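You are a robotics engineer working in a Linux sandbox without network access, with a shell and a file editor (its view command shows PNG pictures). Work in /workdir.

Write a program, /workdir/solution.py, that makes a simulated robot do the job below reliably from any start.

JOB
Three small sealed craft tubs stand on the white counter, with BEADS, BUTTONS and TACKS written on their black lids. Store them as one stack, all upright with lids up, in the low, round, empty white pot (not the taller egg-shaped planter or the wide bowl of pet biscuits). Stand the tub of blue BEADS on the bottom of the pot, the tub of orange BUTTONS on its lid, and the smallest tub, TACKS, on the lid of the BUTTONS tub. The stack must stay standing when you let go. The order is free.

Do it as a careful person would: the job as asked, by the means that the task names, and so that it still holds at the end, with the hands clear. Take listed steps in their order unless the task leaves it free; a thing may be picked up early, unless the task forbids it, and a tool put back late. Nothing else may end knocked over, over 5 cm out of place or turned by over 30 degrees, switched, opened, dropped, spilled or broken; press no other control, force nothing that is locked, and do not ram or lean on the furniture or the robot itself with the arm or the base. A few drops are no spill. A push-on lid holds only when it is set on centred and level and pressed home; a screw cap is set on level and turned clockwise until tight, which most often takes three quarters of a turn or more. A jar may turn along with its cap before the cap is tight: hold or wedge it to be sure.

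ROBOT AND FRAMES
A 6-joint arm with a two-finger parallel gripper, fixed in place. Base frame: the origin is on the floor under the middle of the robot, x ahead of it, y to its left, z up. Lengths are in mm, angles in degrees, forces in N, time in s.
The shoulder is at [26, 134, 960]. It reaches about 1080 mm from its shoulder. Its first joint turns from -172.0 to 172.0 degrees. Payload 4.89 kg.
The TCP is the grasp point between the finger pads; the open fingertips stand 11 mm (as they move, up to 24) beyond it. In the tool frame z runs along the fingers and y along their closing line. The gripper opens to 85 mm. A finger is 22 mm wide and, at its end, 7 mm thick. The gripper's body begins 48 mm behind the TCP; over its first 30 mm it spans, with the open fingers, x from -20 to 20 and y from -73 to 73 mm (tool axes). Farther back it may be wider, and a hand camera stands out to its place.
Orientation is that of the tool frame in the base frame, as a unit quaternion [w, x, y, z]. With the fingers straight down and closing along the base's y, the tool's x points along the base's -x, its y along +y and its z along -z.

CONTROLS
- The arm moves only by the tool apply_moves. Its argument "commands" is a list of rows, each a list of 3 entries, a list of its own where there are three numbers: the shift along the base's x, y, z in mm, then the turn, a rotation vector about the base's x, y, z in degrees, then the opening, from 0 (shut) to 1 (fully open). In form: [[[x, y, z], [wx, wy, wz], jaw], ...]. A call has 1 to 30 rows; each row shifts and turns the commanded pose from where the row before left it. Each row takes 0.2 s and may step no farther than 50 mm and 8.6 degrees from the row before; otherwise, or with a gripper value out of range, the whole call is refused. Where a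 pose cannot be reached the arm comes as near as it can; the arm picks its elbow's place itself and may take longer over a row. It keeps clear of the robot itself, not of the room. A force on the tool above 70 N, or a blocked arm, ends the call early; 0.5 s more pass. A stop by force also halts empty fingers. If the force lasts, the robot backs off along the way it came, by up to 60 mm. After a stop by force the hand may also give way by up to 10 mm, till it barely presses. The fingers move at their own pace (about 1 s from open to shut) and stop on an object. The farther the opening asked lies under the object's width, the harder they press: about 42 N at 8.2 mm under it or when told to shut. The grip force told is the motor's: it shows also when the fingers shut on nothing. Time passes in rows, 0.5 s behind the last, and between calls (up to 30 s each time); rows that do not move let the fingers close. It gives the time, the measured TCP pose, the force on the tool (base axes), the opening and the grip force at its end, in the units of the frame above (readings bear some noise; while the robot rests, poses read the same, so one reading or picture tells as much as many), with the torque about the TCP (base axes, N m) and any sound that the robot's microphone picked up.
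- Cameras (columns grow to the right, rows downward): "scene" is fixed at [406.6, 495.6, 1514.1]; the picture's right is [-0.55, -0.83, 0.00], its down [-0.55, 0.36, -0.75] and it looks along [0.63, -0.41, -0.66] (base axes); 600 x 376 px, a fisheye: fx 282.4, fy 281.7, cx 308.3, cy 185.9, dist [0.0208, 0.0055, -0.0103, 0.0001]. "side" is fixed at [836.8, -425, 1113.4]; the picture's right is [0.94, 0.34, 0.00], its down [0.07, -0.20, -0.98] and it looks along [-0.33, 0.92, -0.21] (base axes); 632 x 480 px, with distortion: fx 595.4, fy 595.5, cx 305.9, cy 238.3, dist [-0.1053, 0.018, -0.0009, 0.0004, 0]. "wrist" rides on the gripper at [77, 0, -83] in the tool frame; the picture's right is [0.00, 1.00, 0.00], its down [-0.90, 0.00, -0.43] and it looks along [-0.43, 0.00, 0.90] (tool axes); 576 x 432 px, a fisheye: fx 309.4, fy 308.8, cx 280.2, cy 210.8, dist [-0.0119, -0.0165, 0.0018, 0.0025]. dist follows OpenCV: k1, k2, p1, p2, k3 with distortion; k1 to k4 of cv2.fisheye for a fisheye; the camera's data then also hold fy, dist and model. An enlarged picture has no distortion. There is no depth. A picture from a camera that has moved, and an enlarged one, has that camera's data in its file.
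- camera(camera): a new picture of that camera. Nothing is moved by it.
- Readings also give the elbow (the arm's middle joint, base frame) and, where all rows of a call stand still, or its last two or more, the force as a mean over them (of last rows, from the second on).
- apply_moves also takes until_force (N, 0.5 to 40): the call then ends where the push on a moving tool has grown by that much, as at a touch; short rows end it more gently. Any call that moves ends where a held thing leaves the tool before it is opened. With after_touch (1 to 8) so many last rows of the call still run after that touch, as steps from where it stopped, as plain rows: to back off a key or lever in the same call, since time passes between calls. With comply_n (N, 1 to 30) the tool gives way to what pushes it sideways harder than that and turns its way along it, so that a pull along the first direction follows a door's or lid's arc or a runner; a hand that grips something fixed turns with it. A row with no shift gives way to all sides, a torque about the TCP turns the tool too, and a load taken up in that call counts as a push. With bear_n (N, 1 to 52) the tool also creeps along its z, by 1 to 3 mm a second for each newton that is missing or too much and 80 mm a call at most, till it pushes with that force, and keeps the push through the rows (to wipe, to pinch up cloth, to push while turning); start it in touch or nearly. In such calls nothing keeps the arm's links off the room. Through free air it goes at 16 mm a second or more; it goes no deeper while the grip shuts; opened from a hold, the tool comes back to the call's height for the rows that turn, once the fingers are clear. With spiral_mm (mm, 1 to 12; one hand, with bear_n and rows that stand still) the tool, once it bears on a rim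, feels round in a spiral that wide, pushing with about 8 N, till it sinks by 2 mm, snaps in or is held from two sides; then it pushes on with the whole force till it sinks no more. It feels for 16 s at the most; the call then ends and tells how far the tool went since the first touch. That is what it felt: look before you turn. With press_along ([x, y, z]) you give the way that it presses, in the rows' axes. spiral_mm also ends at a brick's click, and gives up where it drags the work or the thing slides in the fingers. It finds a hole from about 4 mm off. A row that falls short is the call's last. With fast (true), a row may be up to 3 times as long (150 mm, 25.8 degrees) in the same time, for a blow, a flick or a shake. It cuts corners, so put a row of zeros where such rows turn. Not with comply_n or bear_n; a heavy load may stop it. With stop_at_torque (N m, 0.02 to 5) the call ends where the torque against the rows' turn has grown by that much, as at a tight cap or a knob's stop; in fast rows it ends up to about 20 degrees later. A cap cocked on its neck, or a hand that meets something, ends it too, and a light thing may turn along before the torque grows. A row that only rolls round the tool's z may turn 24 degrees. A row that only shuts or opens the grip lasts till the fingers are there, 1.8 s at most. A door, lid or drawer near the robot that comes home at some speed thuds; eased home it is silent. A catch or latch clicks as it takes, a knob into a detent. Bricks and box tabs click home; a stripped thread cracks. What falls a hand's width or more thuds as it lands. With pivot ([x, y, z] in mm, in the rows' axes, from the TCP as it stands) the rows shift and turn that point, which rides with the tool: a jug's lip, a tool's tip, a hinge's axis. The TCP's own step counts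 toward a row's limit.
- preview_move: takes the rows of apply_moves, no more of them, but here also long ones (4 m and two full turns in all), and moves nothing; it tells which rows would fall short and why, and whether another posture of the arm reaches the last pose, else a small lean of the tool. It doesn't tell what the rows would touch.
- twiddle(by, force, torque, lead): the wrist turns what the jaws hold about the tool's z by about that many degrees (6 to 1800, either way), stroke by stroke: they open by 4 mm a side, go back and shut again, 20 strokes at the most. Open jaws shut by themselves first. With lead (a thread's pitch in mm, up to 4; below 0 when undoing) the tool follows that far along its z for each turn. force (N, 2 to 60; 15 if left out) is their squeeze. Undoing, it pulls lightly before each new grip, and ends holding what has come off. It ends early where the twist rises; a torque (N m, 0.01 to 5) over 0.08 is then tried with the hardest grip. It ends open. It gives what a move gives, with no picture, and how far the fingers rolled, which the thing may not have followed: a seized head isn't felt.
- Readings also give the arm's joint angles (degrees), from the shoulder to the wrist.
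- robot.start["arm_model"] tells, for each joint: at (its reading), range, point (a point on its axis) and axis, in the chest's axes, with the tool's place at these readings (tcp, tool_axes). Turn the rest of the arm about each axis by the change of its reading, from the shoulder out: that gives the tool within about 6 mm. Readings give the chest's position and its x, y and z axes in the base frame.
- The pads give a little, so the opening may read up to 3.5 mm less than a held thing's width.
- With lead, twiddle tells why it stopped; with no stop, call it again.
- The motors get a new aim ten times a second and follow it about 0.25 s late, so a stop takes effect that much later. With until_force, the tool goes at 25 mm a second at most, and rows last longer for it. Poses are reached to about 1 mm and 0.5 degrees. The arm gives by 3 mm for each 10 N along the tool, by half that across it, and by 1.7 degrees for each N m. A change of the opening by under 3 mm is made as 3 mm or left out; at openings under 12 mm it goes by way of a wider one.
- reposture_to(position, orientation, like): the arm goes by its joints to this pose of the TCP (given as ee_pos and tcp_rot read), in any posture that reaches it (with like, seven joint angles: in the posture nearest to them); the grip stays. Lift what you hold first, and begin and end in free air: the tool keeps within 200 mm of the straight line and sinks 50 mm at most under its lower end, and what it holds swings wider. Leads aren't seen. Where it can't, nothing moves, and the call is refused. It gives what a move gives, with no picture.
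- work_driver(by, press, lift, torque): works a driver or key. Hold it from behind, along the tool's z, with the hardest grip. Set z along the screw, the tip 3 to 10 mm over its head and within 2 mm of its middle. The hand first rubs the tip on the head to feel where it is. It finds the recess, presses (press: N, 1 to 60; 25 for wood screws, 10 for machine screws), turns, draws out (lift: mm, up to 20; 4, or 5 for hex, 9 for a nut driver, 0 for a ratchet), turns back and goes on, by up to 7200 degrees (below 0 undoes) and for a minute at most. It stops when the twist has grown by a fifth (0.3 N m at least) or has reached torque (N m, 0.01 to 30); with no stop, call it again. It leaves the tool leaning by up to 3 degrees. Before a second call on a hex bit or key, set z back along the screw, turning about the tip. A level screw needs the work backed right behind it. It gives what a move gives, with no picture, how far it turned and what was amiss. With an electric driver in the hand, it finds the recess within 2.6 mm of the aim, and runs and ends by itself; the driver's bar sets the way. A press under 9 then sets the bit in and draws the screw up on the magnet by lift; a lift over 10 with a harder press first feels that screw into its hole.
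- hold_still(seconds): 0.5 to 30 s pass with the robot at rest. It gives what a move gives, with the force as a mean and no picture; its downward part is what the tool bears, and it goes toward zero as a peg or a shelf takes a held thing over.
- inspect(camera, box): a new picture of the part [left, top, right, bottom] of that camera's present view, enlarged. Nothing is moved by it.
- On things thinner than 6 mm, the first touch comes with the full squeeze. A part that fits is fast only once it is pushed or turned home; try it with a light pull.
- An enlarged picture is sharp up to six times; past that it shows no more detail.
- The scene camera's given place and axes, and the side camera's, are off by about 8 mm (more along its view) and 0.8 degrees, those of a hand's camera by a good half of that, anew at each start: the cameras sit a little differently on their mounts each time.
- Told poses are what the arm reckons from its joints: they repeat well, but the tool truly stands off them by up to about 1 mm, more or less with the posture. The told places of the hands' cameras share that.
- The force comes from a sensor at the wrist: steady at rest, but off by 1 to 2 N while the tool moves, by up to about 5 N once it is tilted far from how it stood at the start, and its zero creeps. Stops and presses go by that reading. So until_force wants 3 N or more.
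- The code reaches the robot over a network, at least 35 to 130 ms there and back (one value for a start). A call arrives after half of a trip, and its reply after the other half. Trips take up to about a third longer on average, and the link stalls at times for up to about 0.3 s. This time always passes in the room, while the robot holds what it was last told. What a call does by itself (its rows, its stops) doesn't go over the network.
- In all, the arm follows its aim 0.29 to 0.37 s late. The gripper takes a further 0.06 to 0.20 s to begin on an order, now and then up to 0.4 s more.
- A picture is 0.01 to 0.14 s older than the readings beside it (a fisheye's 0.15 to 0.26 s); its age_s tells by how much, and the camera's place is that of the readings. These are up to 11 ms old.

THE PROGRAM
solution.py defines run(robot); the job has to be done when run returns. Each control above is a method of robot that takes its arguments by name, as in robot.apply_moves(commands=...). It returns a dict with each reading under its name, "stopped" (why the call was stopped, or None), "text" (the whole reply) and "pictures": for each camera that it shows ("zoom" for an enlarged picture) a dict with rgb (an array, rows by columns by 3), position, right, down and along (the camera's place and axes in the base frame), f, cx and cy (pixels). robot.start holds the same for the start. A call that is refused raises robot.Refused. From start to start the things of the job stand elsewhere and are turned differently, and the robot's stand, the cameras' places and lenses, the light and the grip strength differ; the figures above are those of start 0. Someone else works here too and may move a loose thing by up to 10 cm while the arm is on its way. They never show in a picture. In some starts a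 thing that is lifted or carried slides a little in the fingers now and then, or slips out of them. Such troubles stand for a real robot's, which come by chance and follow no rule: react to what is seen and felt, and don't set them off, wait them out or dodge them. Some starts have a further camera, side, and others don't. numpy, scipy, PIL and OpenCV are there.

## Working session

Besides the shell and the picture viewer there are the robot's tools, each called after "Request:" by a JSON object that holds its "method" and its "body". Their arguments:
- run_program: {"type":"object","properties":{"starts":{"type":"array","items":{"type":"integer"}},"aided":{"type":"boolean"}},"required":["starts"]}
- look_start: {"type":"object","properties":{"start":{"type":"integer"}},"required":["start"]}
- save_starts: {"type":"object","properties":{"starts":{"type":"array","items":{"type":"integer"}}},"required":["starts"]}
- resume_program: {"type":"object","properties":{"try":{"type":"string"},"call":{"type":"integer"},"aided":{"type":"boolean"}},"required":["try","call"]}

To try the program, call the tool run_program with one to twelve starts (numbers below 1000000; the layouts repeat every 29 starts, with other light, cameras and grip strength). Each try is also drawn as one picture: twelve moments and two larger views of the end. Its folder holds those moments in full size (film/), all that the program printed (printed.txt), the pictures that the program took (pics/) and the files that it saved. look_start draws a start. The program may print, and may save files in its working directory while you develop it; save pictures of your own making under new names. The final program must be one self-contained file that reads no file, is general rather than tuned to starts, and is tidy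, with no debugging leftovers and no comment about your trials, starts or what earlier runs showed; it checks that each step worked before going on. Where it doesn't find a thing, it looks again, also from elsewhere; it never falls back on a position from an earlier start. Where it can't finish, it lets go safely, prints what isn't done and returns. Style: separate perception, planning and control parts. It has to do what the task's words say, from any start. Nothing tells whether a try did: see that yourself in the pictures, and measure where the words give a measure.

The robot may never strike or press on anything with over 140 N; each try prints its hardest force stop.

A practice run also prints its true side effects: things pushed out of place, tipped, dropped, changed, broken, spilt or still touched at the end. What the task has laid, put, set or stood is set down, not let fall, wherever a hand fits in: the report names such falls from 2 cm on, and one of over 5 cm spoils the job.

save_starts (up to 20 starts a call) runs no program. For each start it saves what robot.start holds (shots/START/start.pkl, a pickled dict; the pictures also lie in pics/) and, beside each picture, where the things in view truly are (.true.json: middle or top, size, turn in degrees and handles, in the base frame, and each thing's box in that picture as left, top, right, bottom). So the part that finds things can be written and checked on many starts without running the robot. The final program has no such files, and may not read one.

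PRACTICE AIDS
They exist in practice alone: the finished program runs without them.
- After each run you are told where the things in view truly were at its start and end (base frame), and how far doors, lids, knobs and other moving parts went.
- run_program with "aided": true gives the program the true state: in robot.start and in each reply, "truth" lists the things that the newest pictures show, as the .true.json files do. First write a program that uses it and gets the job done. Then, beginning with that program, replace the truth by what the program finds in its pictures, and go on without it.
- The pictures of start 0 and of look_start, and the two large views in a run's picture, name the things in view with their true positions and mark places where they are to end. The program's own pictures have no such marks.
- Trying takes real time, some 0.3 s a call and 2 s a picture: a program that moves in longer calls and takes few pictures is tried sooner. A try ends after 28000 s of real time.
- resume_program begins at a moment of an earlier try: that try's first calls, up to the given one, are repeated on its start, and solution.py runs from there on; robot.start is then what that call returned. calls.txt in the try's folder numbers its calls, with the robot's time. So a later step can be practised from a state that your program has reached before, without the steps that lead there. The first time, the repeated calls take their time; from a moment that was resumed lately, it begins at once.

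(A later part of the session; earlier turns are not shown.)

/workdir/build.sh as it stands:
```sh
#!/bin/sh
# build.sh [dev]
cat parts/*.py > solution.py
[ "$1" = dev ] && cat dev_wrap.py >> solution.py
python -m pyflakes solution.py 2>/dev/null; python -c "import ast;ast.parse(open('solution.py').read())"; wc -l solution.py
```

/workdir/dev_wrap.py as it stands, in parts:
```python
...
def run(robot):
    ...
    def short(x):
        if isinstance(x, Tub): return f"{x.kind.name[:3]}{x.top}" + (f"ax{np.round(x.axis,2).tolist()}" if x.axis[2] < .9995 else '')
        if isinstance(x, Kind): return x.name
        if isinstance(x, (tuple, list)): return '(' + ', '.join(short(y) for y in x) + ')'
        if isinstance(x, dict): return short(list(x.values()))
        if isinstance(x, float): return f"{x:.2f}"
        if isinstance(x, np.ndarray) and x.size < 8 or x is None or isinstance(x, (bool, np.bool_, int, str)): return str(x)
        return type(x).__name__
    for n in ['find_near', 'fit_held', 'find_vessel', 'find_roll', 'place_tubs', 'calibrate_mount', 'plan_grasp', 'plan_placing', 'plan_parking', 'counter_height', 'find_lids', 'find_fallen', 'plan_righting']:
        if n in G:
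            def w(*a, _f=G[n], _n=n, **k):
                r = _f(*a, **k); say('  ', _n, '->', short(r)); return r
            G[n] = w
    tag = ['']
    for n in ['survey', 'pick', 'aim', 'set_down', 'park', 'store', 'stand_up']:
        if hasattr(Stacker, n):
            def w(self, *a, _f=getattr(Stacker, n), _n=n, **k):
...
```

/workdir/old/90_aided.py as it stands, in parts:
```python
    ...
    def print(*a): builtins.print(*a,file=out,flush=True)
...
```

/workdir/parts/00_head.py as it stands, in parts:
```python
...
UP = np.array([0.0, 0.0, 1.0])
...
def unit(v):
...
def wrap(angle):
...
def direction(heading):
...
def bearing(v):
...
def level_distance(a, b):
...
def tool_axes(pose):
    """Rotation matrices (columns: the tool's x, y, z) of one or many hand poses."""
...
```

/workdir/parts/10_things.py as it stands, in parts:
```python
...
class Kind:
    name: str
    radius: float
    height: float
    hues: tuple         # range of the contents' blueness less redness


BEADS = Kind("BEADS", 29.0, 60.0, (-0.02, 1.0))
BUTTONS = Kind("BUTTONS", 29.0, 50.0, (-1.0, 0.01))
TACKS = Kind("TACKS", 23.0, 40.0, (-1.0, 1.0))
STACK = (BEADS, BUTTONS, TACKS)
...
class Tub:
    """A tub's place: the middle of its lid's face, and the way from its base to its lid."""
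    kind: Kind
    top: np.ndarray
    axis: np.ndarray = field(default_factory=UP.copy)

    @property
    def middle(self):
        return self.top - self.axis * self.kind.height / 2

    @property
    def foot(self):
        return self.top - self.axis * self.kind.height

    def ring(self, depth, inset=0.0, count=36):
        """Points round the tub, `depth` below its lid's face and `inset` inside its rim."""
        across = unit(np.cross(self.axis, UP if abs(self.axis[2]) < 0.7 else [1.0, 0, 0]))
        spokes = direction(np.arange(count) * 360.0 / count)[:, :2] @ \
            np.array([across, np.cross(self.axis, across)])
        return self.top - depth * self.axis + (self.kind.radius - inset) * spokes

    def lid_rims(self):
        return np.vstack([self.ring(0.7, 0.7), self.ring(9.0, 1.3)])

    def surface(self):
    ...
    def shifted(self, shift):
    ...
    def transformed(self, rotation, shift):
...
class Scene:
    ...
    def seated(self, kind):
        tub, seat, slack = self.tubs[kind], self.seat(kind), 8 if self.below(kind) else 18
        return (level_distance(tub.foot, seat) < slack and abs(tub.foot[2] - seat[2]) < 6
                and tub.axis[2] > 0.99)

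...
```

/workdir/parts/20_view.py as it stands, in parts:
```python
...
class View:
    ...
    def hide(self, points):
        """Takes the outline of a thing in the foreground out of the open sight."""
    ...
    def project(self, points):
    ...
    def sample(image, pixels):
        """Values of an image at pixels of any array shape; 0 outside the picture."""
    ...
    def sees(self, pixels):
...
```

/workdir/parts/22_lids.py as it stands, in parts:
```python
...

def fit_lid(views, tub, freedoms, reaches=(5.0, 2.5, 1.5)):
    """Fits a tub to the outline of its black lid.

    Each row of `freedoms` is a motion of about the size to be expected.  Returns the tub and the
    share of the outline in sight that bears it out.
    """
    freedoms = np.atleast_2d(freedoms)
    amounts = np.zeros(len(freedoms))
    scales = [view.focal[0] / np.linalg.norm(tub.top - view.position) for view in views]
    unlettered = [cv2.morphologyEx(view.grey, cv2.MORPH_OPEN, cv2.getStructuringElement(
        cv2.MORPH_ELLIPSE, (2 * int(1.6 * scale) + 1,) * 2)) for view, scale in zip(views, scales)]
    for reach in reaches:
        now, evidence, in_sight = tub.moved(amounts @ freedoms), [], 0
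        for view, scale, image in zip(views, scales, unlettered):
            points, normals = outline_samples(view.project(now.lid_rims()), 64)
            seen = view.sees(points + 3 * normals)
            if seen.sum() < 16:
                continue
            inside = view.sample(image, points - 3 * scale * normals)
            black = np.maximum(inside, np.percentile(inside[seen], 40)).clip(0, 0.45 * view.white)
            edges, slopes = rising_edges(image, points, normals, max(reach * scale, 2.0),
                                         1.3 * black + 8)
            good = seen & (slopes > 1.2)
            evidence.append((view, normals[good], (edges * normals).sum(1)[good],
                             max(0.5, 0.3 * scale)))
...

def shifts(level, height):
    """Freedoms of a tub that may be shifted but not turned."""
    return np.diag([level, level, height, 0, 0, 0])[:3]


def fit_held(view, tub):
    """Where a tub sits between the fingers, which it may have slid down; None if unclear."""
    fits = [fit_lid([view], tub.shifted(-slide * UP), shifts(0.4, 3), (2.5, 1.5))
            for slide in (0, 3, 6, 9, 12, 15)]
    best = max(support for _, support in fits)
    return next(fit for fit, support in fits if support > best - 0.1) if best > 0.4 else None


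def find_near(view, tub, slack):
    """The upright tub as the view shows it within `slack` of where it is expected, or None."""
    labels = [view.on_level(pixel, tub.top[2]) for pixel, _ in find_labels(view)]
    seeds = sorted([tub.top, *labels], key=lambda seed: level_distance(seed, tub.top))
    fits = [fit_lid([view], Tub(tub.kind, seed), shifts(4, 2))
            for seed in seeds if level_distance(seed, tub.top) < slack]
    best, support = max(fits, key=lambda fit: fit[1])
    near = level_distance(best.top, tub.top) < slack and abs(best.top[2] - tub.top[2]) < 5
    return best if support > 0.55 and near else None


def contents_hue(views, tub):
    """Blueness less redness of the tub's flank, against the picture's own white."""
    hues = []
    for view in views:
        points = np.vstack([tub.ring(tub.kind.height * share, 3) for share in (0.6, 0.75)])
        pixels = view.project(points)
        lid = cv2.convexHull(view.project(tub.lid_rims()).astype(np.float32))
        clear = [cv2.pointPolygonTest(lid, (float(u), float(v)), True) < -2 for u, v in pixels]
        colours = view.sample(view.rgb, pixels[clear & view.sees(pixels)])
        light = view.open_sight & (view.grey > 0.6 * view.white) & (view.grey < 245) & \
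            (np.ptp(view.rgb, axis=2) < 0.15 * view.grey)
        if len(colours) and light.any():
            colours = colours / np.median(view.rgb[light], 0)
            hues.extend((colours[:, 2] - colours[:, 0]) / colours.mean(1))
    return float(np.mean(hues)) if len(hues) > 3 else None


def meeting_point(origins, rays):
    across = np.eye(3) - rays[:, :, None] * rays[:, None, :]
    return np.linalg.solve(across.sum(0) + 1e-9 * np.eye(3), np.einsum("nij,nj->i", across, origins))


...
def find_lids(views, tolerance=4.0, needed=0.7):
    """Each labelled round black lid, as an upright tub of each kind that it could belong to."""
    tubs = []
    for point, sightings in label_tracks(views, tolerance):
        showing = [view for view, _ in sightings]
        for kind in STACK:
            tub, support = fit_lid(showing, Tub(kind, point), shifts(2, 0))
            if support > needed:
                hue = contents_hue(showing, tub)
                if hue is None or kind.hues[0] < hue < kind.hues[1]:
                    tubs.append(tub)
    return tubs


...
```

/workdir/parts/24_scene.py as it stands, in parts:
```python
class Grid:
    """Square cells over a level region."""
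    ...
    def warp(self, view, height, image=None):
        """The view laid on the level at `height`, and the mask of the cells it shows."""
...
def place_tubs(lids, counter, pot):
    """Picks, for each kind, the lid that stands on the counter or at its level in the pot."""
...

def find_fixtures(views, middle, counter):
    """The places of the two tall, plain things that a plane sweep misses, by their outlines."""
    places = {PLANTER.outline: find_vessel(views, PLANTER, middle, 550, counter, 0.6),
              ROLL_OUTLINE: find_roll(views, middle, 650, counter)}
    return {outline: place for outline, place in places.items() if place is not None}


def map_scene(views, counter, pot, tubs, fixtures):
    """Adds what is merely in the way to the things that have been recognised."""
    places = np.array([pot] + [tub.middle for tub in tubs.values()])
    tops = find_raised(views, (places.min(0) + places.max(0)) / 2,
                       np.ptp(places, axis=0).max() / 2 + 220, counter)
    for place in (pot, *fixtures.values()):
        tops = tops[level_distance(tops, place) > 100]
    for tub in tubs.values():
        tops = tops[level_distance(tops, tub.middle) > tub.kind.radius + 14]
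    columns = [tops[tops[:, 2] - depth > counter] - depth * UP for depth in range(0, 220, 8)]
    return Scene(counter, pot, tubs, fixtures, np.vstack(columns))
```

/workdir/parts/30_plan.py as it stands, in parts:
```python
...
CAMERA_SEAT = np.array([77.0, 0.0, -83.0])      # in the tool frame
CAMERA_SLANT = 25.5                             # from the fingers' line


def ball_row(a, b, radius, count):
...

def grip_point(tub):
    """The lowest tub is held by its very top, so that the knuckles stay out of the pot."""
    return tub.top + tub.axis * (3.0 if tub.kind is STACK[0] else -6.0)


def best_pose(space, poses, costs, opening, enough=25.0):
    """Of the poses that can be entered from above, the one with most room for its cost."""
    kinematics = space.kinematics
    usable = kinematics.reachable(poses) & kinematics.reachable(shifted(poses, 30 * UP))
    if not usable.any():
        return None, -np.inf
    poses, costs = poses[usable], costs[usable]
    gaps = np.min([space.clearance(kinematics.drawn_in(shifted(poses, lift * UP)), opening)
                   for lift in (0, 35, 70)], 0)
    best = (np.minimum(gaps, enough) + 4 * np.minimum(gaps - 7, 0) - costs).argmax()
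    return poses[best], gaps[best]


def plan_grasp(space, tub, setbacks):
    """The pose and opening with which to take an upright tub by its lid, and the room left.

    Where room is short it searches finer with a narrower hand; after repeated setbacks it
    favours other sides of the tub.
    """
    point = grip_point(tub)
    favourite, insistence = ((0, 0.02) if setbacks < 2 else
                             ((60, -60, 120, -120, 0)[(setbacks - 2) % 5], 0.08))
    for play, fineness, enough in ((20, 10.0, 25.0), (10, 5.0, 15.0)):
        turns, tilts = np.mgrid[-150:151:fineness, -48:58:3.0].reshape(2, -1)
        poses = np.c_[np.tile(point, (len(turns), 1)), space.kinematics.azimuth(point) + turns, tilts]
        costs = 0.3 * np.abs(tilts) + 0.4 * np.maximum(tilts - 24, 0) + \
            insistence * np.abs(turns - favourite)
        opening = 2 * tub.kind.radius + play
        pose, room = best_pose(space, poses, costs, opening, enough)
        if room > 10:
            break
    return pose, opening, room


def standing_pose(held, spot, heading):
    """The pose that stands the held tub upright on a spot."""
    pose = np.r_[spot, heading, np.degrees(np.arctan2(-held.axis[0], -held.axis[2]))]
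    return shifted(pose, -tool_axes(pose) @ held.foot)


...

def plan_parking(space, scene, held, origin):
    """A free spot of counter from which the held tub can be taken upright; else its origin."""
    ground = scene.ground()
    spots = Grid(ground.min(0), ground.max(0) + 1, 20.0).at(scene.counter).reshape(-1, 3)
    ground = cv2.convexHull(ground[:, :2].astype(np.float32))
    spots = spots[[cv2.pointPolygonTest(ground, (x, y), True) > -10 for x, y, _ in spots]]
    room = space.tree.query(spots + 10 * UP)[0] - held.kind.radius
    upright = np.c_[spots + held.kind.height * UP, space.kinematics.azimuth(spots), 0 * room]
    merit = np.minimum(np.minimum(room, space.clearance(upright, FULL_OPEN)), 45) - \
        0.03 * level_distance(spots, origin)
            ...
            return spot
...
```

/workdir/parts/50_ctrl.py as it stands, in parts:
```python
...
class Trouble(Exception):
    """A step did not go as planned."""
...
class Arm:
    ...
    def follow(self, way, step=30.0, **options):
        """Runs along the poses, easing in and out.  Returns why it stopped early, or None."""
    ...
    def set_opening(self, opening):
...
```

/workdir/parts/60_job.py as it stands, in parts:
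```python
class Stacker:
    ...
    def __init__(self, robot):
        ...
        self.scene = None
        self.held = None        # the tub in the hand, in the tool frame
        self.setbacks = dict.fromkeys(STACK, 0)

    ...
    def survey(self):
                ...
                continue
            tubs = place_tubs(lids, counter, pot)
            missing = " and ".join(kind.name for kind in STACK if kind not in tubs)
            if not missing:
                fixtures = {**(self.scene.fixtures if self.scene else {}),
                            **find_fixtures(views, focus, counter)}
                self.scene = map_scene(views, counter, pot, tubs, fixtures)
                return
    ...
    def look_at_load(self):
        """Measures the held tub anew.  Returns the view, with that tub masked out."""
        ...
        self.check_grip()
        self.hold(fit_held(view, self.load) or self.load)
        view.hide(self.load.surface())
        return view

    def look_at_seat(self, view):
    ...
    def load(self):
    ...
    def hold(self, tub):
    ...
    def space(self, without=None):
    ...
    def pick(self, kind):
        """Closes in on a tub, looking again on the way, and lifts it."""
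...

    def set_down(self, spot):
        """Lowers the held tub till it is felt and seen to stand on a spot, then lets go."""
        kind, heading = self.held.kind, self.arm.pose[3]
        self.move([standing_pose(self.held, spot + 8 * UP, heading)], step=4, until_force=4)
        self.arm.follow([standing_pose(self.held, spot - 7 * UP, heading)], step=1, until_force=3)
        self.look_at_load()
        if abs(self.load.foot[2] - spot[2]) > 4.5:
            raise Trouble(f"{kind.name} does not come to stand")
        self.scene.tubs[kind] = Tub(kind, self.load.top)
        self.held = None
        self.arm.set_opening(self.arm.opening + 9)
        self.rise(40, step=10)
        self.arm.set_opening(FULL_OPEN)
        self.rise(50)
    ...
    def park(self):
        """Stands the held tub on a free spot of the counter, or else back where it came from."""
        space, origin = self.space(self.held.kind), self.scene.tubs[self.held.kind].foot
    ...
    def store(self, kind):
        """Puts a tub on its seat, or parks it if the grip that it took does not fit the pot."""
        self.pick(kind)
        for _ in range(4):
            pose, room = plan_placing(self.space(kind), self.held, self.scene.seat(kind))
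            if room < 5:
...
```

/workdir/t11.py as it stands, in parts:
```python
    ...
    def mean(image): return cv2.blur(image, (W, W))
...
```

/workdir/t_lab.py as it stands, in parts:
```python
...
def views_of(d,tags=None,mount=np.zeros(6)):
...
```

```bash
cd /workdir && cp -r parts old/parts_011 && python - <<'E'
import re
def sub(f,a,b,n=1):
    s=open(f).read(); assert s.count(a)>=1,(f,a); s=s.replace(a,b) if n==0 else s.replace(a,b,n); open(f,'w').write(s)
f='parts/10_things.py'
sub(f,'''    height: float
    hues: tuple         # range of the contents' blueness less redness
''','''    height: float
''')
sub(f,', 60.0, (-0.02, 1.0))',', 60.0)'); sub(f,', 50.0, (-1.0, 0.01))',', 50.0)'); sub(f,', 40.0, (-1.0, 1.0))',', 40.0)')
sub(f,'''    @property
    def foot(self):
        return self.top - self.axis * self.kind.height
''','''    @property
    def lying(self):
        return abs(self.axis[2]) < 0.7

    @property
    def foot(self):
        """The middle of the part on which it rests."""
        if self.lying:
            return self.middle - (self.kind.radius - 1) * UP
        return self.top - self.axis * self.kind.height
''')
sub(f,"UP if abs(self.axis[2]) < 0.7 else [1.0, 0, 0]","UP if self.lying else [1.0, 0, 0]")
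sub(f,"and tub.axis[2] > 0.99)","and not tub.lying)")
f='parts/22_lids.py'
s=open(f).read()
i=s.index('def contents_hue'); j=s.index('def meeting_point'); s=s[:i]+s[j:]
open(f,'w').write(s)
sub(f,'''                hue = contents_hue(showing, tub)
                if hue is None or kind.hues[0] < hue < kind.hues[1]:
                    tubs.append(tub)
''','''                tubs.append(tub)
''')
sub(f,'''            seen = view.sees(points + 3 * normals)
''','''            seen = view.sees(points + 3 * normals) & ~behind_body(view, now, points)
''')
sub(f,'''def fit_lid(views''','''def behind_body(view, tub, pixels):
    """Which pixels of its lid a tub's own body hides, as it does when seen from its base."""
    if (view.position - tub.top) @ tub.axis > -10:
        return np.zeros(len(pixels), bool)
    body = np.vstack([tub.ring(10, 1), tub.ring(tub.kind.height, 1)])
    hull = cv2.convexHull(view.project(body).astype(np.float32))
    return np.array([cv2.pointPolygonTest(hull, (u, v), True) > -1 for u, v in pixels.tolist()])


def fit_lid(views''')
sub(f,'''def shifts(level, height):
    """Freedoms of a tub that may be shifted but not turned."""
    return np.diag([level, level, height, 0, 0, 0])[:3]
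''','''def shifts(level, height, turn=0.0):
    """Freedoms of a tub that may be shifted and turned about the vertical, but not tilted."""
    freedoms = np.diag([level, level, height, 0, 0, turn])
    return freedoms[freedoms.any(1)]
''')
sub(f,'''    """The upright tub as the view shows it within''','''    """The tub as the view shows it within''')
sub(f,'''fit_lid([view], Tub(tub.kind, seed), shifts(4, 2))''','''fit_lid([view], tub.shifted(seed - tub.top), shifts(4, 2, 3 * tub.lying))''')
f='parts/24_scene.py'
sub(f,'''def find_fixtures''','''def lid_contrast(views, tub):
    """How much more of the lid's visible surface than of the body's shows black."""
    spokes = unit(tub.ring(0, 0, 18) - tub.top)
    face = np.vstack([tub.ring(0, inset, 18) for inset in (4, 12)])
    parts = ((np.vstack([face, tub.ring(5, 1, 18)]), np.vstack([0 * face + tub.axis, spokes])),
             (tub.ring(tub.kind.height / 2, 2, 18), spokes))
    shares = []
    for points, normals in parts:
        black = []
        for view in views:
            pixels = view.project(points[(unit(view.position - points) * normals).sum(1) > 0.15])
            black.extend(view.sample(view.grey, pixels[view.sees(pixels)]) < 0.45 * view.white)
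        shares.append(np.mean(black) if black else 0.0)
    return shares[0] - shares[1]


def find_lying(views, kind, middle, counter):
    """A tub on its side on the counter, going by the black rim of its lid, or None."""
    grid, radius = Grid(middle - 500, middle + 500, 2.0), kind.radius - 1
    black, count = 0, 0
    for view in views:
        laid, seen = grid.warp(view, counter + 2 * radius - 4)
        black, count = black + seen * (laid < 0.45 * view.white), count + seen
    patches, number = ndimage.label((black > 0.8 * count) & (count >= 3))
    best, best_support = None, 0.7
    for cells in (grid.xy[patches == index + 1] for index in range(number)):
        if 8 < len(cells) < 300:
            middle = np.r_[cells.mean(0), counter + radius]
            guess = max((Tub(kind, middle + 5 * axis, axis) for axis in direction(np.arange(24) * 15)),
                        key=lambda tub: lid_contrast(views, tub))
            tub, support = fit_lid(views, guess, shifts(4, 1, 8), (7.0, 5.0, 2.5, 1.5))
            if support > best_support and lid_contrast(views, tub) > 0.6:
                best, best_support = tub, support
    return best


def find_fixtures''')
sub(f,"tub.kind.radius + 14]","tub.kind.radius + (28 if tub.lying else 14)]")
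E
cat > t17.py <<'E'
from t_lab import *
def last_surveys(d):
    log=pickle.load(open(d+'/log.pkl','rb')); m=log[-1]['mount']; V=views_of(d,None,m); G=[[]]
    for v in V:
        if v.tag=='survey': G[-1].append(v)
        elif G[-1]: G.append([])
    return [g for g in G if g]
if __name__=='__main__':
    _f=fit_lid
    def fit_lid(v,t,*a):
        r=_f(v,t,*a); print('   ',t.top,int(bearing(t.axis)),'->',r[0].middle,round(bearing(r[0].axis),1),round(r[1],2),round(lid_contrast(v,t),2),round(lid_contrast(v,r[0]),2)); return r
    V=last_surveys('runs/011_start48')[-1]
    for W in (V[:7],V):
      for k in STACK[1:]:
        t=time.time(); r=find_lying(W,k,np.array([680,400,770.]),769.); print(k.name,r,time.time()-t)
E
python t17.py
```

```text
BUTTONS Tub(kind=Kind(name='BUTTONS', radius=29.0, height=50.0), top=array([725.7, 262.3, 796.3]), axis=array([ 0.6, -0.8,  0. ])) 4.24670934677124
TACKS Tub(kind=Kind(name='TACKS', radius=23.0, height=40.0), top=array([732.2, 264.1, 796.8]), axis=array([ 0.6, -0.8,  0. ])) 3.7128987312316895
BUTTONS Tub(kind=Kind(name='BUTTONS', radius=29.0, height=50.0), top=array([725.8, 262.4, 796.2]), axis=array([ 0.6, -0.8,  0. ])) 13.41399335861206
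TACKS Tub(kind=Kind(name='TACKS', radius=23.0, height=40.0), top=array([731.9, 264.2, 797.5]), axis=array([ 0.6, -0.8,  0. ])) 11.15889596939087
```

```bash
cd /workdir && sed -i 's/^    V=last_surveys/    import t_lab; t_lab.fit_lid=fit_lid\n    V=last_surveys/; s/for W in (V\[:7\],V)/for W in (V[:7],)/' t17.py && python t17.py
```

```text
    [1141.   119.2  797. ] 29 -> [1124.9  101.4  797. ] 50.7 0.28 0.42 0.35
    [688.2 165.  797. ] 29 -> [671.3 142.2 782.7] 55.5 0.35 0.82 0.82
    [668.4 185.  797. ] -135 -> [677.7 211.6 801.1] -125.0 0.1 0.49 0.36
    [725.1 264.6 797. ] -59 -> [711.9 283.1 796.3] -56.5 0.99 0.92 0.92
    [314.7 298.9 797. ] -59 -> [302.6 323.1 801.5] -54.4 0.27 0.35 0.36
    [419.8 350.9 797. ] -135 -> [448.1 371.8 812.2] -137.1 0.19 0.67 0.57
    [318.8 360.5 797. ] 75 -> [309.5 338.1 797.1] 63.7 0.23 0.36 0.36
    [349.1 365.6 797. ] 180 -> [379.9 373.9 806.2] -166.1 0.3 0.22 0.09
    [393.6 368.7 797. ] -120 -> [410.  391.1 801.4] -122.1 0.21 0.71 0.65
    [372.9 372.5 797. ] -105 -> [379.  396.4 790.5] -101.5 0.28 0.42 0.45
    [359.3 393.5 797. ] -135 -> [375.5 414.7 797.2] -121.5 0.37 0.7 0.66
    [899.3 402.7 797. ] 119 -> [913.9 381.2 791.6] 120.6 0.35 0.43 0.45
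    [882.  407.1 797. ] 75 -> [883.4 381.2 780.5] 62.0 0.25 0.38 0.48
    [897.9 409.5 797. ] 59 -> [888.  391.  796.5] 68.7 0.24 0.46 0.37
    [460.6 445.6 797. ] 135 -> [473.1 423.2 784.2] 130.6 0.24 0.32 0.43
    [888.7 415.  797. ] -135 -> [916.2 428.2 794.6] -143.2 0.33 0.46 0.6
    [199.6 417.7 797. ] -105 -> [208.7 441.2 792.4] -111.5 0.31 0.29 0.18
    [884.9 421.9 797. ] -105 -> [884.8 446.7 799.8] -96.6 0.18 0.4 0.38
    [330.4 427.7 797. ] -135 -> [334.1 446.8 786.3] -134.5 0.37 0.68 0.36
    [246.5 474.6 797. ] 90 -> [260.  450.4 796.2] 92.6 0.31 0.48 0.26
    [281.9 485.4 797. ] -135 -> [302.7 503.9 796.6] -142.8 0.26 0.67 0.67
    [606.6 749.2 797. ] 75 -> [595.7 726.6 791.1] 81.1 0.52 0.71 0.82
    [522.1 767.1 797. ] 75 -> [512.  744.9 796.8] 72.4 0.53 0.5 0.42
    [586.7 783.8 797. ] -30 -> [563.3 788.3 800.1] -13.6 0.48 0.49 0.28
    [557.6 787.  797. ] 59 -> [546.1 770.9 787.2] 53.0 0.42 0.28 0.46
    [609.3 780.9 797. ] -105 -> [614.2 799.7 808.6] -112.5 0.31 0.47 0.54
    [490.8 806.3 797. ] 29 -> [470.4 788.9 797.2] 33.0 0.38 0.59 0.59
    [644.2 846.3 797. ] 90 -> [643.7 819.7 797. ] 99.7 0.42 0.29 0.32
    [586.6 859.  797. ] 90 -> [585.7 844.3 785.6] 92.9 0.43 0.47 0.31
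    [525.5 870.5 797. ] 165 -> [547.8 869.2 796.7] -176.3 0.39 0.36 0.36
BUTTONS Tub(kind=Kind(name='BUTTONS', radius=29.0, height=50.0), top=array([725.7, 262.3, 796.3]), axis=array([ 0.6, -0.8,  0. ])) 4.268834114074707
    [683.1 173.7 791. ] 45 -> [673.5 152.2 783.5] 68.2 0.38 0.54 0.56
    [728.5 262.7 791. ] -45 -> [719.3 279.4 796.8] -50.0 0.8 0.77 0.93
    [415.6 351.  791. ] -149 -> [434.8 358.6 797. ] -157.3 0.26 0.6 0.41
    [345.6 367.8 791. ] 150 -> [362.9 361.7 789. ] 148.8 0.3 0.19 0.05
    [390.9 367.8 791. ] -105 -> [388.  386.5 781.9] -95.4 0.25 0.52 0.44
    [372.  378.5 791. ] 45 -> [353.4 366.6 790.7] 53.2 0.4 0.2 0.14
    [358.1 387.  791. ] -90 -> [363.1 407.3 795.9] -83.1 0.36 0.49 0.44
    [265.4 397.8 791. ] 90 -> [254.2 375.8 777.4] 93.8 0.25 0.3 0.34
    [903.3 414.6 791. ] 14 -> [886.6 409.3 806.2] 15.8 0.48 0.19 0.23
    [446.2 433.4 791. ] 105 -> [452.1 415.7 786.2] 102.3 0.35 0.39 0.3
    [331.9 421.8 791. ] -105 -> [335.2 441.5 792.7] -100.5 0.34 0.46 0.47
    [445.2 451.3 791. ] 165 -> [464.8 449.2 779.6] 163.1 0.23 0.31 0.24
    [474.7 478.  791. ] -165 -> [486.1 486.6 778. ] -159.9 0.4 0.43 0.23
    [270.4 483.7 791. ] -90 -> [268.6 504.4 791.9] -90.6 0.36 0.59 0.59
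    [852.9 654.8 791. ] 29 -> [839.  650.2 782.5] 29.2 0.44 0.39 0.46
    [785.8 685.8 791. ] 59 -> [777.2 665.1 791. ] 58.9 0.55 0.46 0.55
    [610.8 756.8 791. ] 90 -> [617.3 737.2 782.7] 97.7 0.46 0.47 0.44
    [618.6 761.  791. ] -149 -> [627.8 771.2 797.1] -130.4 0.51 0.48 0.33
    [512.6 781.2 791. ] 75 -> [509.9 754.6 798.1] 83.8 0.58 0.42 0.29
    [614.3 786.  791. ] -90 -> [615.9 806.8 791.2] -109.4 0.25 0.43 0.24
    [577.6 799.6 791. ] 119 -> [593.1 799.7 780.4] 125.6 0.48 0.36 0.24
    [556.4 797.9 791. ] 59 -> [544.3 789.7 785.1] 62.0 0.39 0.4 0.27
    [506.  798.7 791. ] -149 -> [520.4 815.2 784.2] -143.6 0.33 0.48 0.29
TACKS Tub(kind=Kind(name='TACKS', radius=23.0, height=40.0), top=array([732.2, 264.1, 796.8]), axis=array([ 0.6, -0.8,  0. ])) 3.7381489276885986
```

```bash
cd /workdir && cat > sub.py <<'E'
def sub(f,a,b):
    f='/workdir/parts/'+f; s=open(f).read(); assert s.count(a)==1,(f,s.count(a),a); open(f,'w').write(s.replace(a,b))
def cut(f,a,b,new):
    f='/workdir/parts/'+f; s=open(f).read(); i=s.index(a); j=s.index(b,i) if b else len(s); open(f,'w').write(s[:i]+new+s[j:])
E
python - <<'E'
from sub import *
cut('24_scene.py','def find_lying','def find_fixtures','''def find_lying(views, kind, middle, counter, others):
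    """A tub on its side on the counter, going by the black rim of its lid, or None."""
    grid, radius = Grid(middle - 500, middle + 500, 2.0), kind.radius - 1
    black, count = 0, 0
    for view in views:
        laid, seen = grid.warp(view, counter + 2 * radius - 4)
        black, count = black + seen * (laid < 0.45 * view.white), count + seen
    patches, number = ndimage.label((black > 0.8 * count) & (count >= 3))
    best, best_support = None, 0.72
    for cells in (grid.xy[patches == index + 1] for index in range(number)):
        rim = np.r_[cells.mean(0), counter + radius]
        if not 8 < len(cells) < 300 or any(level_distance(rim, tub.top) < 30 for tub in others):
            continue
        tub = max((Tub(kind, rim + 5 * axis, axis) for axis in direction(np.arange(24) * 15)),
                  key=lambda guess: lid_contrast(views, guess))
        if lid_contrast(views, tub) > 0.55:
            tub, support = fit_lid(views, tub, shifts(4, 1, 8), (7.0, 5.0, 2.5, 1.5))
            if support > best_support and abs(tub.foot[2] - counter) < 3.5:
                best, best_support = tub, support
    return best


''')
f='30_plan.py'
sub(f,'''CAMERA_SLANT = 25.5                             # from the fingers' line
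''','''CAMERA_SLANT = 25.5                             # from the fingers' line
MOST_LEAN = 60.0                                # of the hand, when it stands a tub up
''')
cut(f,'def grip_point','def best_pose','''def grip_point(tub):
    """Where the TCP goes to take a tub by its lid end.

    The lowest tub is held by its very top, so that the knuckles stay out of the pot.
    """
    if tub.lying:
        return tub.top - 8 * tub.axis + (32 - tub.kind.radius) * UP
    return tub.top + tub.axis * (3.0 if tub.kind is STACK[0] else -6.0)


''')
cut(f,'def plan_grasp','def plan_parking','''def upright_grasps(tub, azimuth, fineness, setbacks):
    """Poses round an upright tub, and their costs; repeated setbacks favour other sides."""
    favourite, insistence = ((0, 0.02) if setbacks < 2 else
                             ((60, -60, 120, -120, 0)[(setbacks - 2) % 5], 0.08))
    turns, tilts = np.mgrid[-150:151:fineness, -48:58:3.0].reshape(2, -1)
    poses = np.c_[np.tile(grip_point(tub), (len(turns), 1)), azimuth + turns, tilts]
    return poses, (0.3 * np.abs(tilts) + 0.4 * np.maximum(tilts - 24, 0) +
                   insistence * np.abs(turns - favourite))


def lying_grasps(tub, azimuth):
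    """Poses across a lying tub, and their costs.

    A slant from the lid's side lets the hand stand it up; any other only lays it better.
    """
    turns, tilts = np.mgrid[0:181:180, -48:49:3.0].reshape(2, -1)
    poses = np.c_[np.tile(grip_point(tub), (len(turns), 1)),
                  azimuth + wrap(bearing(tub.axis) + turns - azimuth), tilts]
    leans = np.degrees(np.arccos(-tool_axes(poses)[..., 2] @ tub.axis))
    costs = np.where(leans < MOST_LEAN, 0.3 * np.abs(leans - 45), 20 + 0.2 * np.abs(tilts))
    clear_cut = np.abs(leans - MOST_LEAN) > 7
    return poses[clear_cut], costs[clear_cut] - 0.02 * tilts[clear_cut]


def plan_grasp(space, tub, setbacks):
    """The pose and opening with which to take a tub, and the room that is left.

    Where room is short it searches finer, with a narrower hand.
    """
    azimuth = space.kinematics.azimuth(tub.top)
    for play, fineness, enough in ((20, 10.0, 25.0), (10, 5.0, 15.0)):
        poses, costs = (lying_grasps(tub, azimuth) if tub.lying else
                        upright_grasps(tub, azimuth, fineness, setbacks))
        opening = 2 * tub.kind.radius + play
        pose, room = best_pose(space, poses, costs, opening, enough)
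        if room > 10:
            break
    return pose, opening, room


def resting_pose(held, spot, heading):
    """The pose that stands the held tub on a spot, or lays it there if it is held crosswise."""
    tilt = np.degrees(np.arctan2(-held.axis[0], -held.axis[2]))
    pose = np.r_[spot, heading, tilt - 90 * np.sign(tilt) * (abs(tilt) > MOST_LEAN)]
    return shifted(pose, -held.transformed(tool_axes(pose), 0).foot)


def plan_placing(space, held, spot):
    """The pose in which to set the held tub down, and the room that it leaves the hand.

    A tub that has to be laid is turned with its lid to the robot.
    """
    azimuth, turns = space.kinematics.azimuth(spot), np.arange(-150, 151, 10.0)
    poses = np.array([resting_pose(held, spot, azimuth + turn) for turn in turns])
    costs = 0.03 * np.abs(turns) + 15 * tool_axes(poses) @ held.axis @ direction(azimuth)
    return best_pose(space, poses, costs, 2 * held.kind.radius)


''')
f='60_job.py'
s=open('parts/'+f).read().replace('standing_pose','resting_pose'); open('parts/'+f,'w').write(s)
sub(f,'''            tubs = place_tubs(lids, counter, pot)
''','''            tubs = place_tubs(lids, counter, pot)
            for kind in STACK:
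                tub = tubs.get(kind) or find_lying(views, kind, focus, counter, tubs.values())
                if tub is not None:
                    tubs[kind] = tub
''')
sub(f,'''        self.hold(fit_held(view, self.load) or self.load)
        view.hide(self.load.surface())
        return view
''','''        tub = fit_held(view, self.load)
        self.load_seen = tub is not None
        self.hold(tub or self.load)
        view.hide(self.load.surface())
        return view
''')
sub(f,'''        self.setbacks = dict''','''        self.load_seen = False  # whether the last look could measure that tub
        self.setbacks = dict''')
cut(f,'    def set_down','        self.held = None\n        self.arm.set_opening(self.arm.opening + 9)','''    def set_down(self, spot):
        """Lowers the held tub till it is felt and seen to rest on a spot, then lets go."""
        kind, heading = self.held.kind, self.arm.pose[3]
        for height, pace in ((8, dict(step=4, until_force=4)), (-7, dict(step=1, until_force=3))):
            touched = self.arm.follow([resting_pose(self.held, spot + height * UP, heading)], **pace)
            if touched:
                break
        self.look_at_load()
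        gap = self.load.foot[2] - spot[2]
        if not -4.5 < gap < (15 if touched and not self.load_seen else 4.5):
            raise Trouble(f"{kind.name} does not come to rest")
        self.scene.tubs[kind] = self.load.shifted(-gap * UP)
''')
sub(f,'''        """Stands the held tub on a free spot''','''        """Sets the held tub on a free spot''')
sub(f,'''        self.pick(kind)
        for _ in range(4):
''','''        self.pick(kind)
        for _ in range(0 if self.load.lying else 4):
''')
sub('22_lids.py','''    fits = [fit_lid([view], tub.shifted(-slide''','''    if not tub.lying and unit(view.position - tub.top) @ tub.axis < 0.15:
        return None         # the lid is seen edge on
    fits = [fit_lid([view], tub.shifted(-slide''')
E
sed -i "s/'find_fallen', 'plan_righting'/'find_lying'/" dev_wrap.py && ./build.sh dev && grep -n "" runs/011_start48/calls.txt | sed -n 100,135p | cut -c1-120
```

```text
1359 solution.py
100:100 148.8 s hold_still
101:101 148.9 s camera
102:102 151.1 s apply_moves
103:103 152.2 s hold_still
104:104 152.2 s camera
105:105 154.6 s apply_moves
106:106 155.7 s hold_still
107:107 155.8 s camera
108:108 158.2 s apply_moves
109:109 159.2 s hold_still
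110:110 159.4 s camera
111:111 168.9 s apply_moves
112:112 169.8 s apply_moves
113:113 175.2 s apply_moves
114:114 176.3 s hold_still
115:115 176.4 s camera
116:116 178.2 s apply_moves
117:117 179.3 s hold_still
118:118 179.4 s camera
119:119 181.7 s apply_moves
120:120 183.7 s apply_moves
121:121 184.6 s apply_moves
122:122 186.1 s apply_moves
123:123 187.2 s hold_still
124:124 187.3 s camera
125:125 189.8 s apply_moves
126:126 190.8 s hold_still
127:127 193.6 s apply_moves
128:128 195.7 s apply_moves
129:129 196.6 s apply_moves
130:130 200.2 s apply_moves
131:131 201.3 s hold_still
132:132 201.3 s camera
133:133 203.5 s apply_moves
134:134 204.8 s hold_still
135:135 204.9 s camera
```

Request:
{"method": "resume_program", "body": {"try": "011_start48", "call": 126, "aided": true}}

```text
start 48: the program ran to its end; ended at 815 s after 393 calls; force stops 0; side effects: none; picture: runs/012_start48/film.png
truly, at the start (base frame, mm): bead pot middle [788.0, 413.0, 800.0], turned -170.0 degrees; glazed pot top [442.0, 470.0, 775.0], turned -45.0 degrees; button pot middle [688.0, 350.0, 795.0], turned 34.0 degrees; tack pot middle [904.0, 414.0, 790.0], turned -155.0 degrees; glazed pot middle [442.0, 470.0, 816.0], turned -45.0 degrees; round planter middle [619.0, 548.0, 845.0], turned -45.0 degrees; speckled bowl middle [276.0, 686.0, 809.0], turned -45.0 degrees; pet biscuit middle [301.0, 661.0, 780.0], turned -45.0 degrees; pet biscuit middle [250.0, 661.0, 780.0], turned -135.0 degrees; pet biscuit middle [276.0, 686.0, 780.0], turned -45.0 degrees; pet biscuit middle [301.0, 711.0, 780.0], turned 45.0 degrees; pet biscuit middle [250.0, 711.0, 780.0], turned 135.0 degrees; cookie middle [512.0, 805.0, 839.0], turned -45.0 degrees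; cookie middle [572.0, 795.0, 839.0], turned 55.0 degrees; cookie box lid middle [576.0, 822.0, 877.0], turned to -0.0 degrees (shut 0.0, open 110.0); tall tumbler middle [283.0, 856.0, 875.0], turned -45.0 degrees
truly, at the end (base frame, mm): bead pot middle [443.0, 469.0, 805.0], turned -153.0 degrees; glazed pot top [442.0, 470.0, 775.0], turned -45.0 degrees; button pot middle [443.0, 468.0, 860.0], turned 88.0 degrees; tack pot middle [444.0, 468.0, 905.0], turned -105.0 degrees; glazed pot middle [442.0, 470.0, 816.0], turned -45.0 degrees; round planter middle [619.0, 548.0, 845.0], turned -45.0 degrees; pet biscuit middle [301.0, 661.0, 780.0], turned -45.0 degrees; speckled bowl middle [276.0, 686.0, 809.0], turned -45.0 degrees; pet biscuit middle [250.0, 661.0, 780.0], turned -135.0 degrees; pet biscuit middle [276.0, 686.0, 780.0], turned -45.0 degrees; pet biscuit middle [301.0, 711.0, 780.0], turned 45.0 degrees; cookie middle [512.0, 805.0, 839.0], turned -45.0 degrees; cookie middle [572.0, 795.0, 839.0], turned 55.0 degrees; cookie box lid middle [576.0, 822.0, 877.0], turned to -0.0 degrees (shut 0.0, open 110.0); pet biscuit middle [250.0, 711.0, 780.0], turned 135.0 degrees; cookie middle [632.0, 786.0, 839.0], turned 155.0 degrees
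truly, parts that move: cookie box lid turns from 0 (shut) to 110 (open) degrees: -0 at the start, -0 to -0 on the way, -0 at the end; litter bin lid turns from 0 (shut) to 80 (open) degrees: -0 at the start, -0 to -0 on the way, -0 at the end; cookie box lid turns from 0 (shut) to 110 (open) degrees: -0 at the start, -0 to -0 on the way, -0 at the end; cookie box lid turns from 0 (shut) to 110 (open) degrees: -0 at the start, -0 to -0 on the way, -0 at the end; remote down button slides from 0 (shut) to 3 (open) mm: -0 at the start, -0 to -0 on the way, -0 at the end
Trying again: BUTTONS slipped out of the fingers.
Trying again: BUTTONS slipped out of the fingers.
Trying again: BUTTONS slipped out of the fingers.
Trying again: BUTTONS slipped out of the fingers.
BEADS, BUTTONS and TACKS stand as one stack in the pot.
```

```bash
cd /workdir && cut -c1-200 runs/012_start48/detail.txt | grep -v "find_vessel\|find_roll\|store (\|!! store" | sed 's/gla\[.*//; s/tac\[904. 414. 790.\]//; s/bea\[443. 469. 805.\]//' | head -120
```

```text
 190.8 survey ()
 209.6    find_lids -> (TAC[902.7 402.8 809.2])
 238.6    calibrate_mount -> [ 0.7  0.8  1.4 -0.   0.8  0.1]
 238.6    find_lids -> (TAC[902.3 413.  808.4], BEA[442.1 467.8 835.4], BUT[442.1 467.8 835.4])
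 238.6    counter_height -> 768.41
 238.6    place_tubs -> (TAC[902.3 413.  808.4], BEA[442.1 467.8 833.4])
 238.6    find_lying -> BUT[725.6 262.2 795.5]ax[0.54, -0.84, 0.0]
 238.6 pick (BUTTONS)
 238.6    plan_grasp -> ([721.3 268.9 798.5 122.9  42. ], 78.00, 25.98)
 264.9  look12 [720.1 268.8 898.3 123.   42.1] w 78.3 F [2.4, -1.5, 2.1]  but[714. 284. 798.]t90  
 264.9    find_near -> BUT[724.7 261.4 795.7]ax[0.55, -0.84, 0.0]
 267.7  look13 [720.8 268.1 841.  123.1  42.1] w 78.3 F [2.6, -1.4, 1.4]  but[714. 284. 798.]t90  
 267.7    find_near -> BUT[725.6 260.7 796.7]ax[0.54, -0.84, 0.0]
 276.0  look14 [720.9 267.2 829.1 122.5  41.6] w 58.1 F [2.1, -2.2, 0.3]  but[711. 283. 827.]t90  
 276.0    fit_held -> BUT[722.9 259.3 826. ]ax[0.54, -0.84, 0.01]
 276.0 park ()
 276.0    plan_placing -> ([725.2 282.5 810.7  53.1 -47.8], 60.00)
 276.0    plan_parking -> [721.1 281.7 768.4]
 276.0    plan_placing -> ([725.2 282.5 810.7  53.1 -47.8], 60.00)
 282.3  look15 [723.8 282.1 881.   53.  -47.6] w 58.1 F [0.4, -0.4, -0.5]  but[723. 280. 862.]  
 282.3    fit_held -> BUT[720.5 279.5 887.7]
 285.5 set_down ([721.1 281.7 768.4])
 290.3  look16 [724.9 284.1 813.9  52.9 -48.1] w 58.1 F [1.0, -1.3, 0.7]  but[724. 282. 795.]  
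 290.3    fit_held -> BUT[721.5 282.3 820.5]
 299.6  look17 [717.3 280.1 904.1  53.  -47.8] w 85.3 F [0.6, -0.8, 0.4]  but[724. 282. 795.]  
 299.6    find_near -> BUT[721.9 281.6 820.6]
 299.6 pick (BUTTONS)
 299.6    plan_grasp -> ([721.8 281.7 814.6  23.    0. ], 78.00, 60.00)
 307.9  look18 [721.3 281.  914.2  22.8  -0.1] w 78.3 F [1.5, 0.4, 0.9]  but[724. 282. 795.]  
 307.9    find_near -> BUT[721.4 282.1 819.3]
 310.9  look19 [721.5 282.7 848.8  22.8  -0.1] w 78.3 F [0.5, -0.5, 1.2]  but[724. 282. 795.]  
 310.9    find_near -> BUT[721.2 282.4 819.5]
 319.1  look20 [721.  282.9 843.1  23.4  -0.1] w 57.5 F [1.0, -0.5, -0.6]  but[723. 284. 825.]  
 319.1    fit_held -> BUT[720.9 283.8 849.4]
 319.1    plan_placing -> ([443.2 466.6 877.1  50.7   0.6], 23.67)
 319.1 aim (50.75)
 322.1 !! aim Trouble('BUTTONS slipped out of the fingers') [721.2 283.  932.1  23.4  -0. ] 0.0
 322.1 survey ()
 356.9    find_lids -> (BEA[718.4 295.6 818.4], BUT[718.4 295.6 818.4], TAC[902.  412.8 808.9], BEA[442.2 468.  834.5], BUT[442.2 468.  834.5])
 356.9    place_tubs -> (BUT[718.4 295.6 818.4], TAC[902.  412.8 808.9], BEA[442.2 468.  833.4])
 356.9 pick (BUTTONS)
 356.9    plan_grasp -> ([718.4 295.6 812.4  24.2   0. ], 78.00, 60.00)
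 374.6  look28 [718.6 295.1 911.8  23.9   0. ] w 78.0 F [1.2, -0.1, 1.7]  but[720. 297. 795.]  
 374.6    find_near -> BUT[717.5 296.7 819. ]
 377.8  look29 [717.8 297.  848.1  24.4  -0.1] w 78.0 F [0.7, 0.1, 1.5]  but[720. 297. 795.]  
 377.8    find_near -> BUT[717.5 296.9 819.1]
 385.9  look30 [717.6 296.8 842.9  24.1   0.2] w 57.2 F [0.2, 0.0, -0.4]  but[720. 298. 825.]  
 385.9    fit_held -> BUT[718.  298.2 848.8]
 385.9    plan_placing -> ([442.5 466.5 877.6  50.8  -0. ], 24.25)
 385.9 aim (50.76)
 389.9 !! aim Trouble('BUTTONS slipped out of the fingers') [639.9 344.8 954.6  31.6   0.3] 0.0
 389.9 survey ()
 422.3    find_lids -> (TAC[902.1 412.9 808.3])
 422.3    place_tubs -> (TAC[902.1 412.9 808.3])
 422.3    find_lying -> BEA[790.5 297.5 795.3]ax[0.97, -0.24, 0.0]
 422.3    find_lying -> None
 450.8    find_lids -> (TAC[901.7 412.8 809. ], BEA[442.4 467.7 835.2], BUT[442.4 467.7 835.2])
 481.6    find_lids -> (TAC[901.8 412.8 809. ], BEA[442.2 468.  834.9], BUT[442.2 468.  834.9])
 481.6    place_tubs -> (TAC[901.8 412.8 809. ], BEA[442.2 468.  833.4])
 481.6    find_lying -> BUT[790.5 297.8 795.3]ax[0.97, -0.24, 0.0]
 481.6 pick (BUTTONS)
 481.6    plan_grasp -> ([782.8 299.7 798.3 -13.8   0. ], 78.00, 46.53)
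 509.9  look51 [782.1 298.9 898.4 -14.    0.1] w 78.0 F [0.4, 0.5, 2.0]  but[768. 305. 798.]t90  
 509.9    find_near -> BUT[790.1 300.2 797.6]ax[0.97, -0.24, 0.0]
 512.9  look52 [782.3 302.1 835.2 -13.6   0. ] w 78.0 F [1.7, -0.3, 2.2]  but[768. 305. 798.]t90  
 512.9    find_near -> BUT[790.2 300.6 797.7]ax[0.97, -0.24, 0.0]
 521.2  look53 [782.6 302.4 831.  -14.    0. ] w 57.5 F [1.0, 0.0, 0.1]  but[768. 305. 828.]t90  
 521.2    fit_held -> BUT[790.4 300.8 827.4]ax[0.97, -0.24, -0.0]
 521.2 park ()
 521.2    plan_placing -> ([744.3 317.5 800.  174.2   0. ], 34.25)
 521.2    plan_parking -> [761.2 315.6 768.4]
 521.2    plan_placing -> ([744.3 317.5 800.  174.2   0. ], 34.25)
 530.0  look54 [743.3 316.6 869.8 174.   -0.1] w 57.5 F [0.7, -0.6, 1.0]  but[758. 315. 867.]t90  
 530.0    fit_held -> BUT[735.3 314.6 867.5]ax[-1.0, 0.1, -0.0]
 533.3 set_down ([761.2 315.6 768.4])
 538.5  look55 [744.  319.7 800.6 174.5  -0.3] w 57.5 F [2.2, -0.6, 0.8]  but[759. 318. 798.]t90  
 538.5    fit_held -> BUT[736.1 317.9 798.4]ax[-1.0, 0.09, -0.01]
 547.9  look56 [744.1 319.5 890.8 174.5   0.2] w 85.3 F [1.7, -0.3, 1.4]  but[759. 318. 798.]t90  
 547.9    find_near -> BUT[734.1 318.2 797.4]ax[-1.0, 0.1, -0.01]
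 547.9 pick (BUTTONS)
 547.9    plan_grasp -> ([742.  317.4 800.4  -5.5  39. ], 68.00, 7.30)
 558.3  look57 [741.3 317.2 900.3  -5.8  38.7] w 68.3 F [0.9, 2.3, 0.7]  but[759. 318. 798.]t90  
 558.3    find_near -> BUT[732.5 321.5 796.3]ax[-1.0, 0.09, -0.01]
 561.3  look58 [740.8 320.8 838.3  -5.7  39. ] w 68.3 F [1.4, 2.2, 0.6]  but[759. 318. 798.]t90  
 561.3    find_near -> BUT[732.  321.8 796.9]ax[-0.99, 0.1, -0.01]
 570.0  look59 [739.7 320.6 829.6  -5.1  39.2] w 55.6 F [1.7, 2.2, -0.6]  but[756. 319. 805.]t90  
 570.0    fit_held -> None
 570.0 park ()
 570.0    plan_placing -> ([761.6 318.9 810.5  84.2 -51.1], 60.00)
 570.0    plan_parking -> [761.2 315.6 768.4]
 570.0    plan_placing -> ([761.6 318.9 810.5  84.2 -51.1], 60.00)
 573.9 !! park Trouble('BUTTONS slipped out of the fingers') [744.9 320.6 880.9  17.2  16.3] 0.0
 573.9 survey ()
 607.7    find_lids -> (TAC[902.  412.8 809. ], BEA[442.3 468.3 834.7], BUT[442.3 468.3 834.7])
 607.7    place_tubs -> (TAC[902.  412.8 809. ], BEA[442.3 468.3 833.4])
 607.7    find_lying -> BUT[701.  325.8 795.1]ax[0.99, 0.13, 0.0]
 607.7 pick (BUTTONS)
 607.7    plan_grasp -> ([693.1 324.8 798.1   7.2 -39. ], 78.00, 12.64)
 623.6  look67 [692.6 324.2 898.4   7.4 -38.6] w 78.0 F [1.8, -3.1, 1.2]  but[718. 329. 798.]t90  
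 623.6    find_near -> BUT[700.4 327.4 800. ]ax[0.99, 0.13, 0.0]
 626.6  look68 [692.7 326.6 837.7   7.5 -39.2] w 78.0 F [1.7, -2.1, 1.7]  but[718. 329. 798.]t90  
 626.6    find_near -> BUT[700.3 327.7 798.4]ax[0.99, 0.13, 0.0]
 635.1 !! pick Trouble('BUTTONS slipped out of the fingers') [692.4 326.8 832.    6.9 -39.2] 0.0
 635.1 survey ()
 669.9    find_lids -> (TAC[902.4 412.8 808.2], BEA[442.2 468.3 834.5], BUT[442.2 468.3 834.5])
 669.9    place_tubs -> (TAC[902.4 412.8 808.2], BEA[442.2 468.3 833.4])
 669.9    find_lying -> BUT[703.8 339.1 795.8]ax[-0.88, 0.47, 0.0]
 669.9 pick (BUTTONS)
 669.9    plan_grasp -> ([710.8 335.3 798.8 -28.1  42. ], 78.00, 31.74)
 685.2  look76 [710.4 334.6 899.  -27.9  42. ] w 78.3 F [0.5, 2.1, 0.3]  but[727. 329. 798.]t90  
 685.2    find_near -> BUT[704.8 341.5 795.8]ax[-0.88, 0.47, 0.0]
 688.0  look77 [711.1 337.4 841.  -27.9  42. ] w 78.3 F [1.4, 2.3, 0.1]  but[727. 329. 798.]t90  
 688.0    find_near -> BUT[704.4 341.7 796.5]ax[-0.88, 0.48, 0.0]
 696.4  look78 [711.9 338.  829.2 -28.4  42. ] w 58.1 F [0.5, 1.9, -1.8]  but[728. 329. 827.]t90  
 696.4    fit_held -> BUT[705.4 342.2 825.9]ax[-0.88, 0.48, 0.0]
 696.4 park ()
 696.4    plan_placing -> ([722.8 337.9 810.7  66.9 -48. ], 56.63)
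 696.4    plan_parking -> [721.3 334.9 768.4]
 696.4    plan_placing -> ([722.8 337.9 810.7  66.9 -48. ], 56.63)
 703.2  look79 [718.3 335.9 881.3  66.5 -47.9] w 58.1 F [0.8, -0.4, -0.2]  but[718. 334. 863.]  
```

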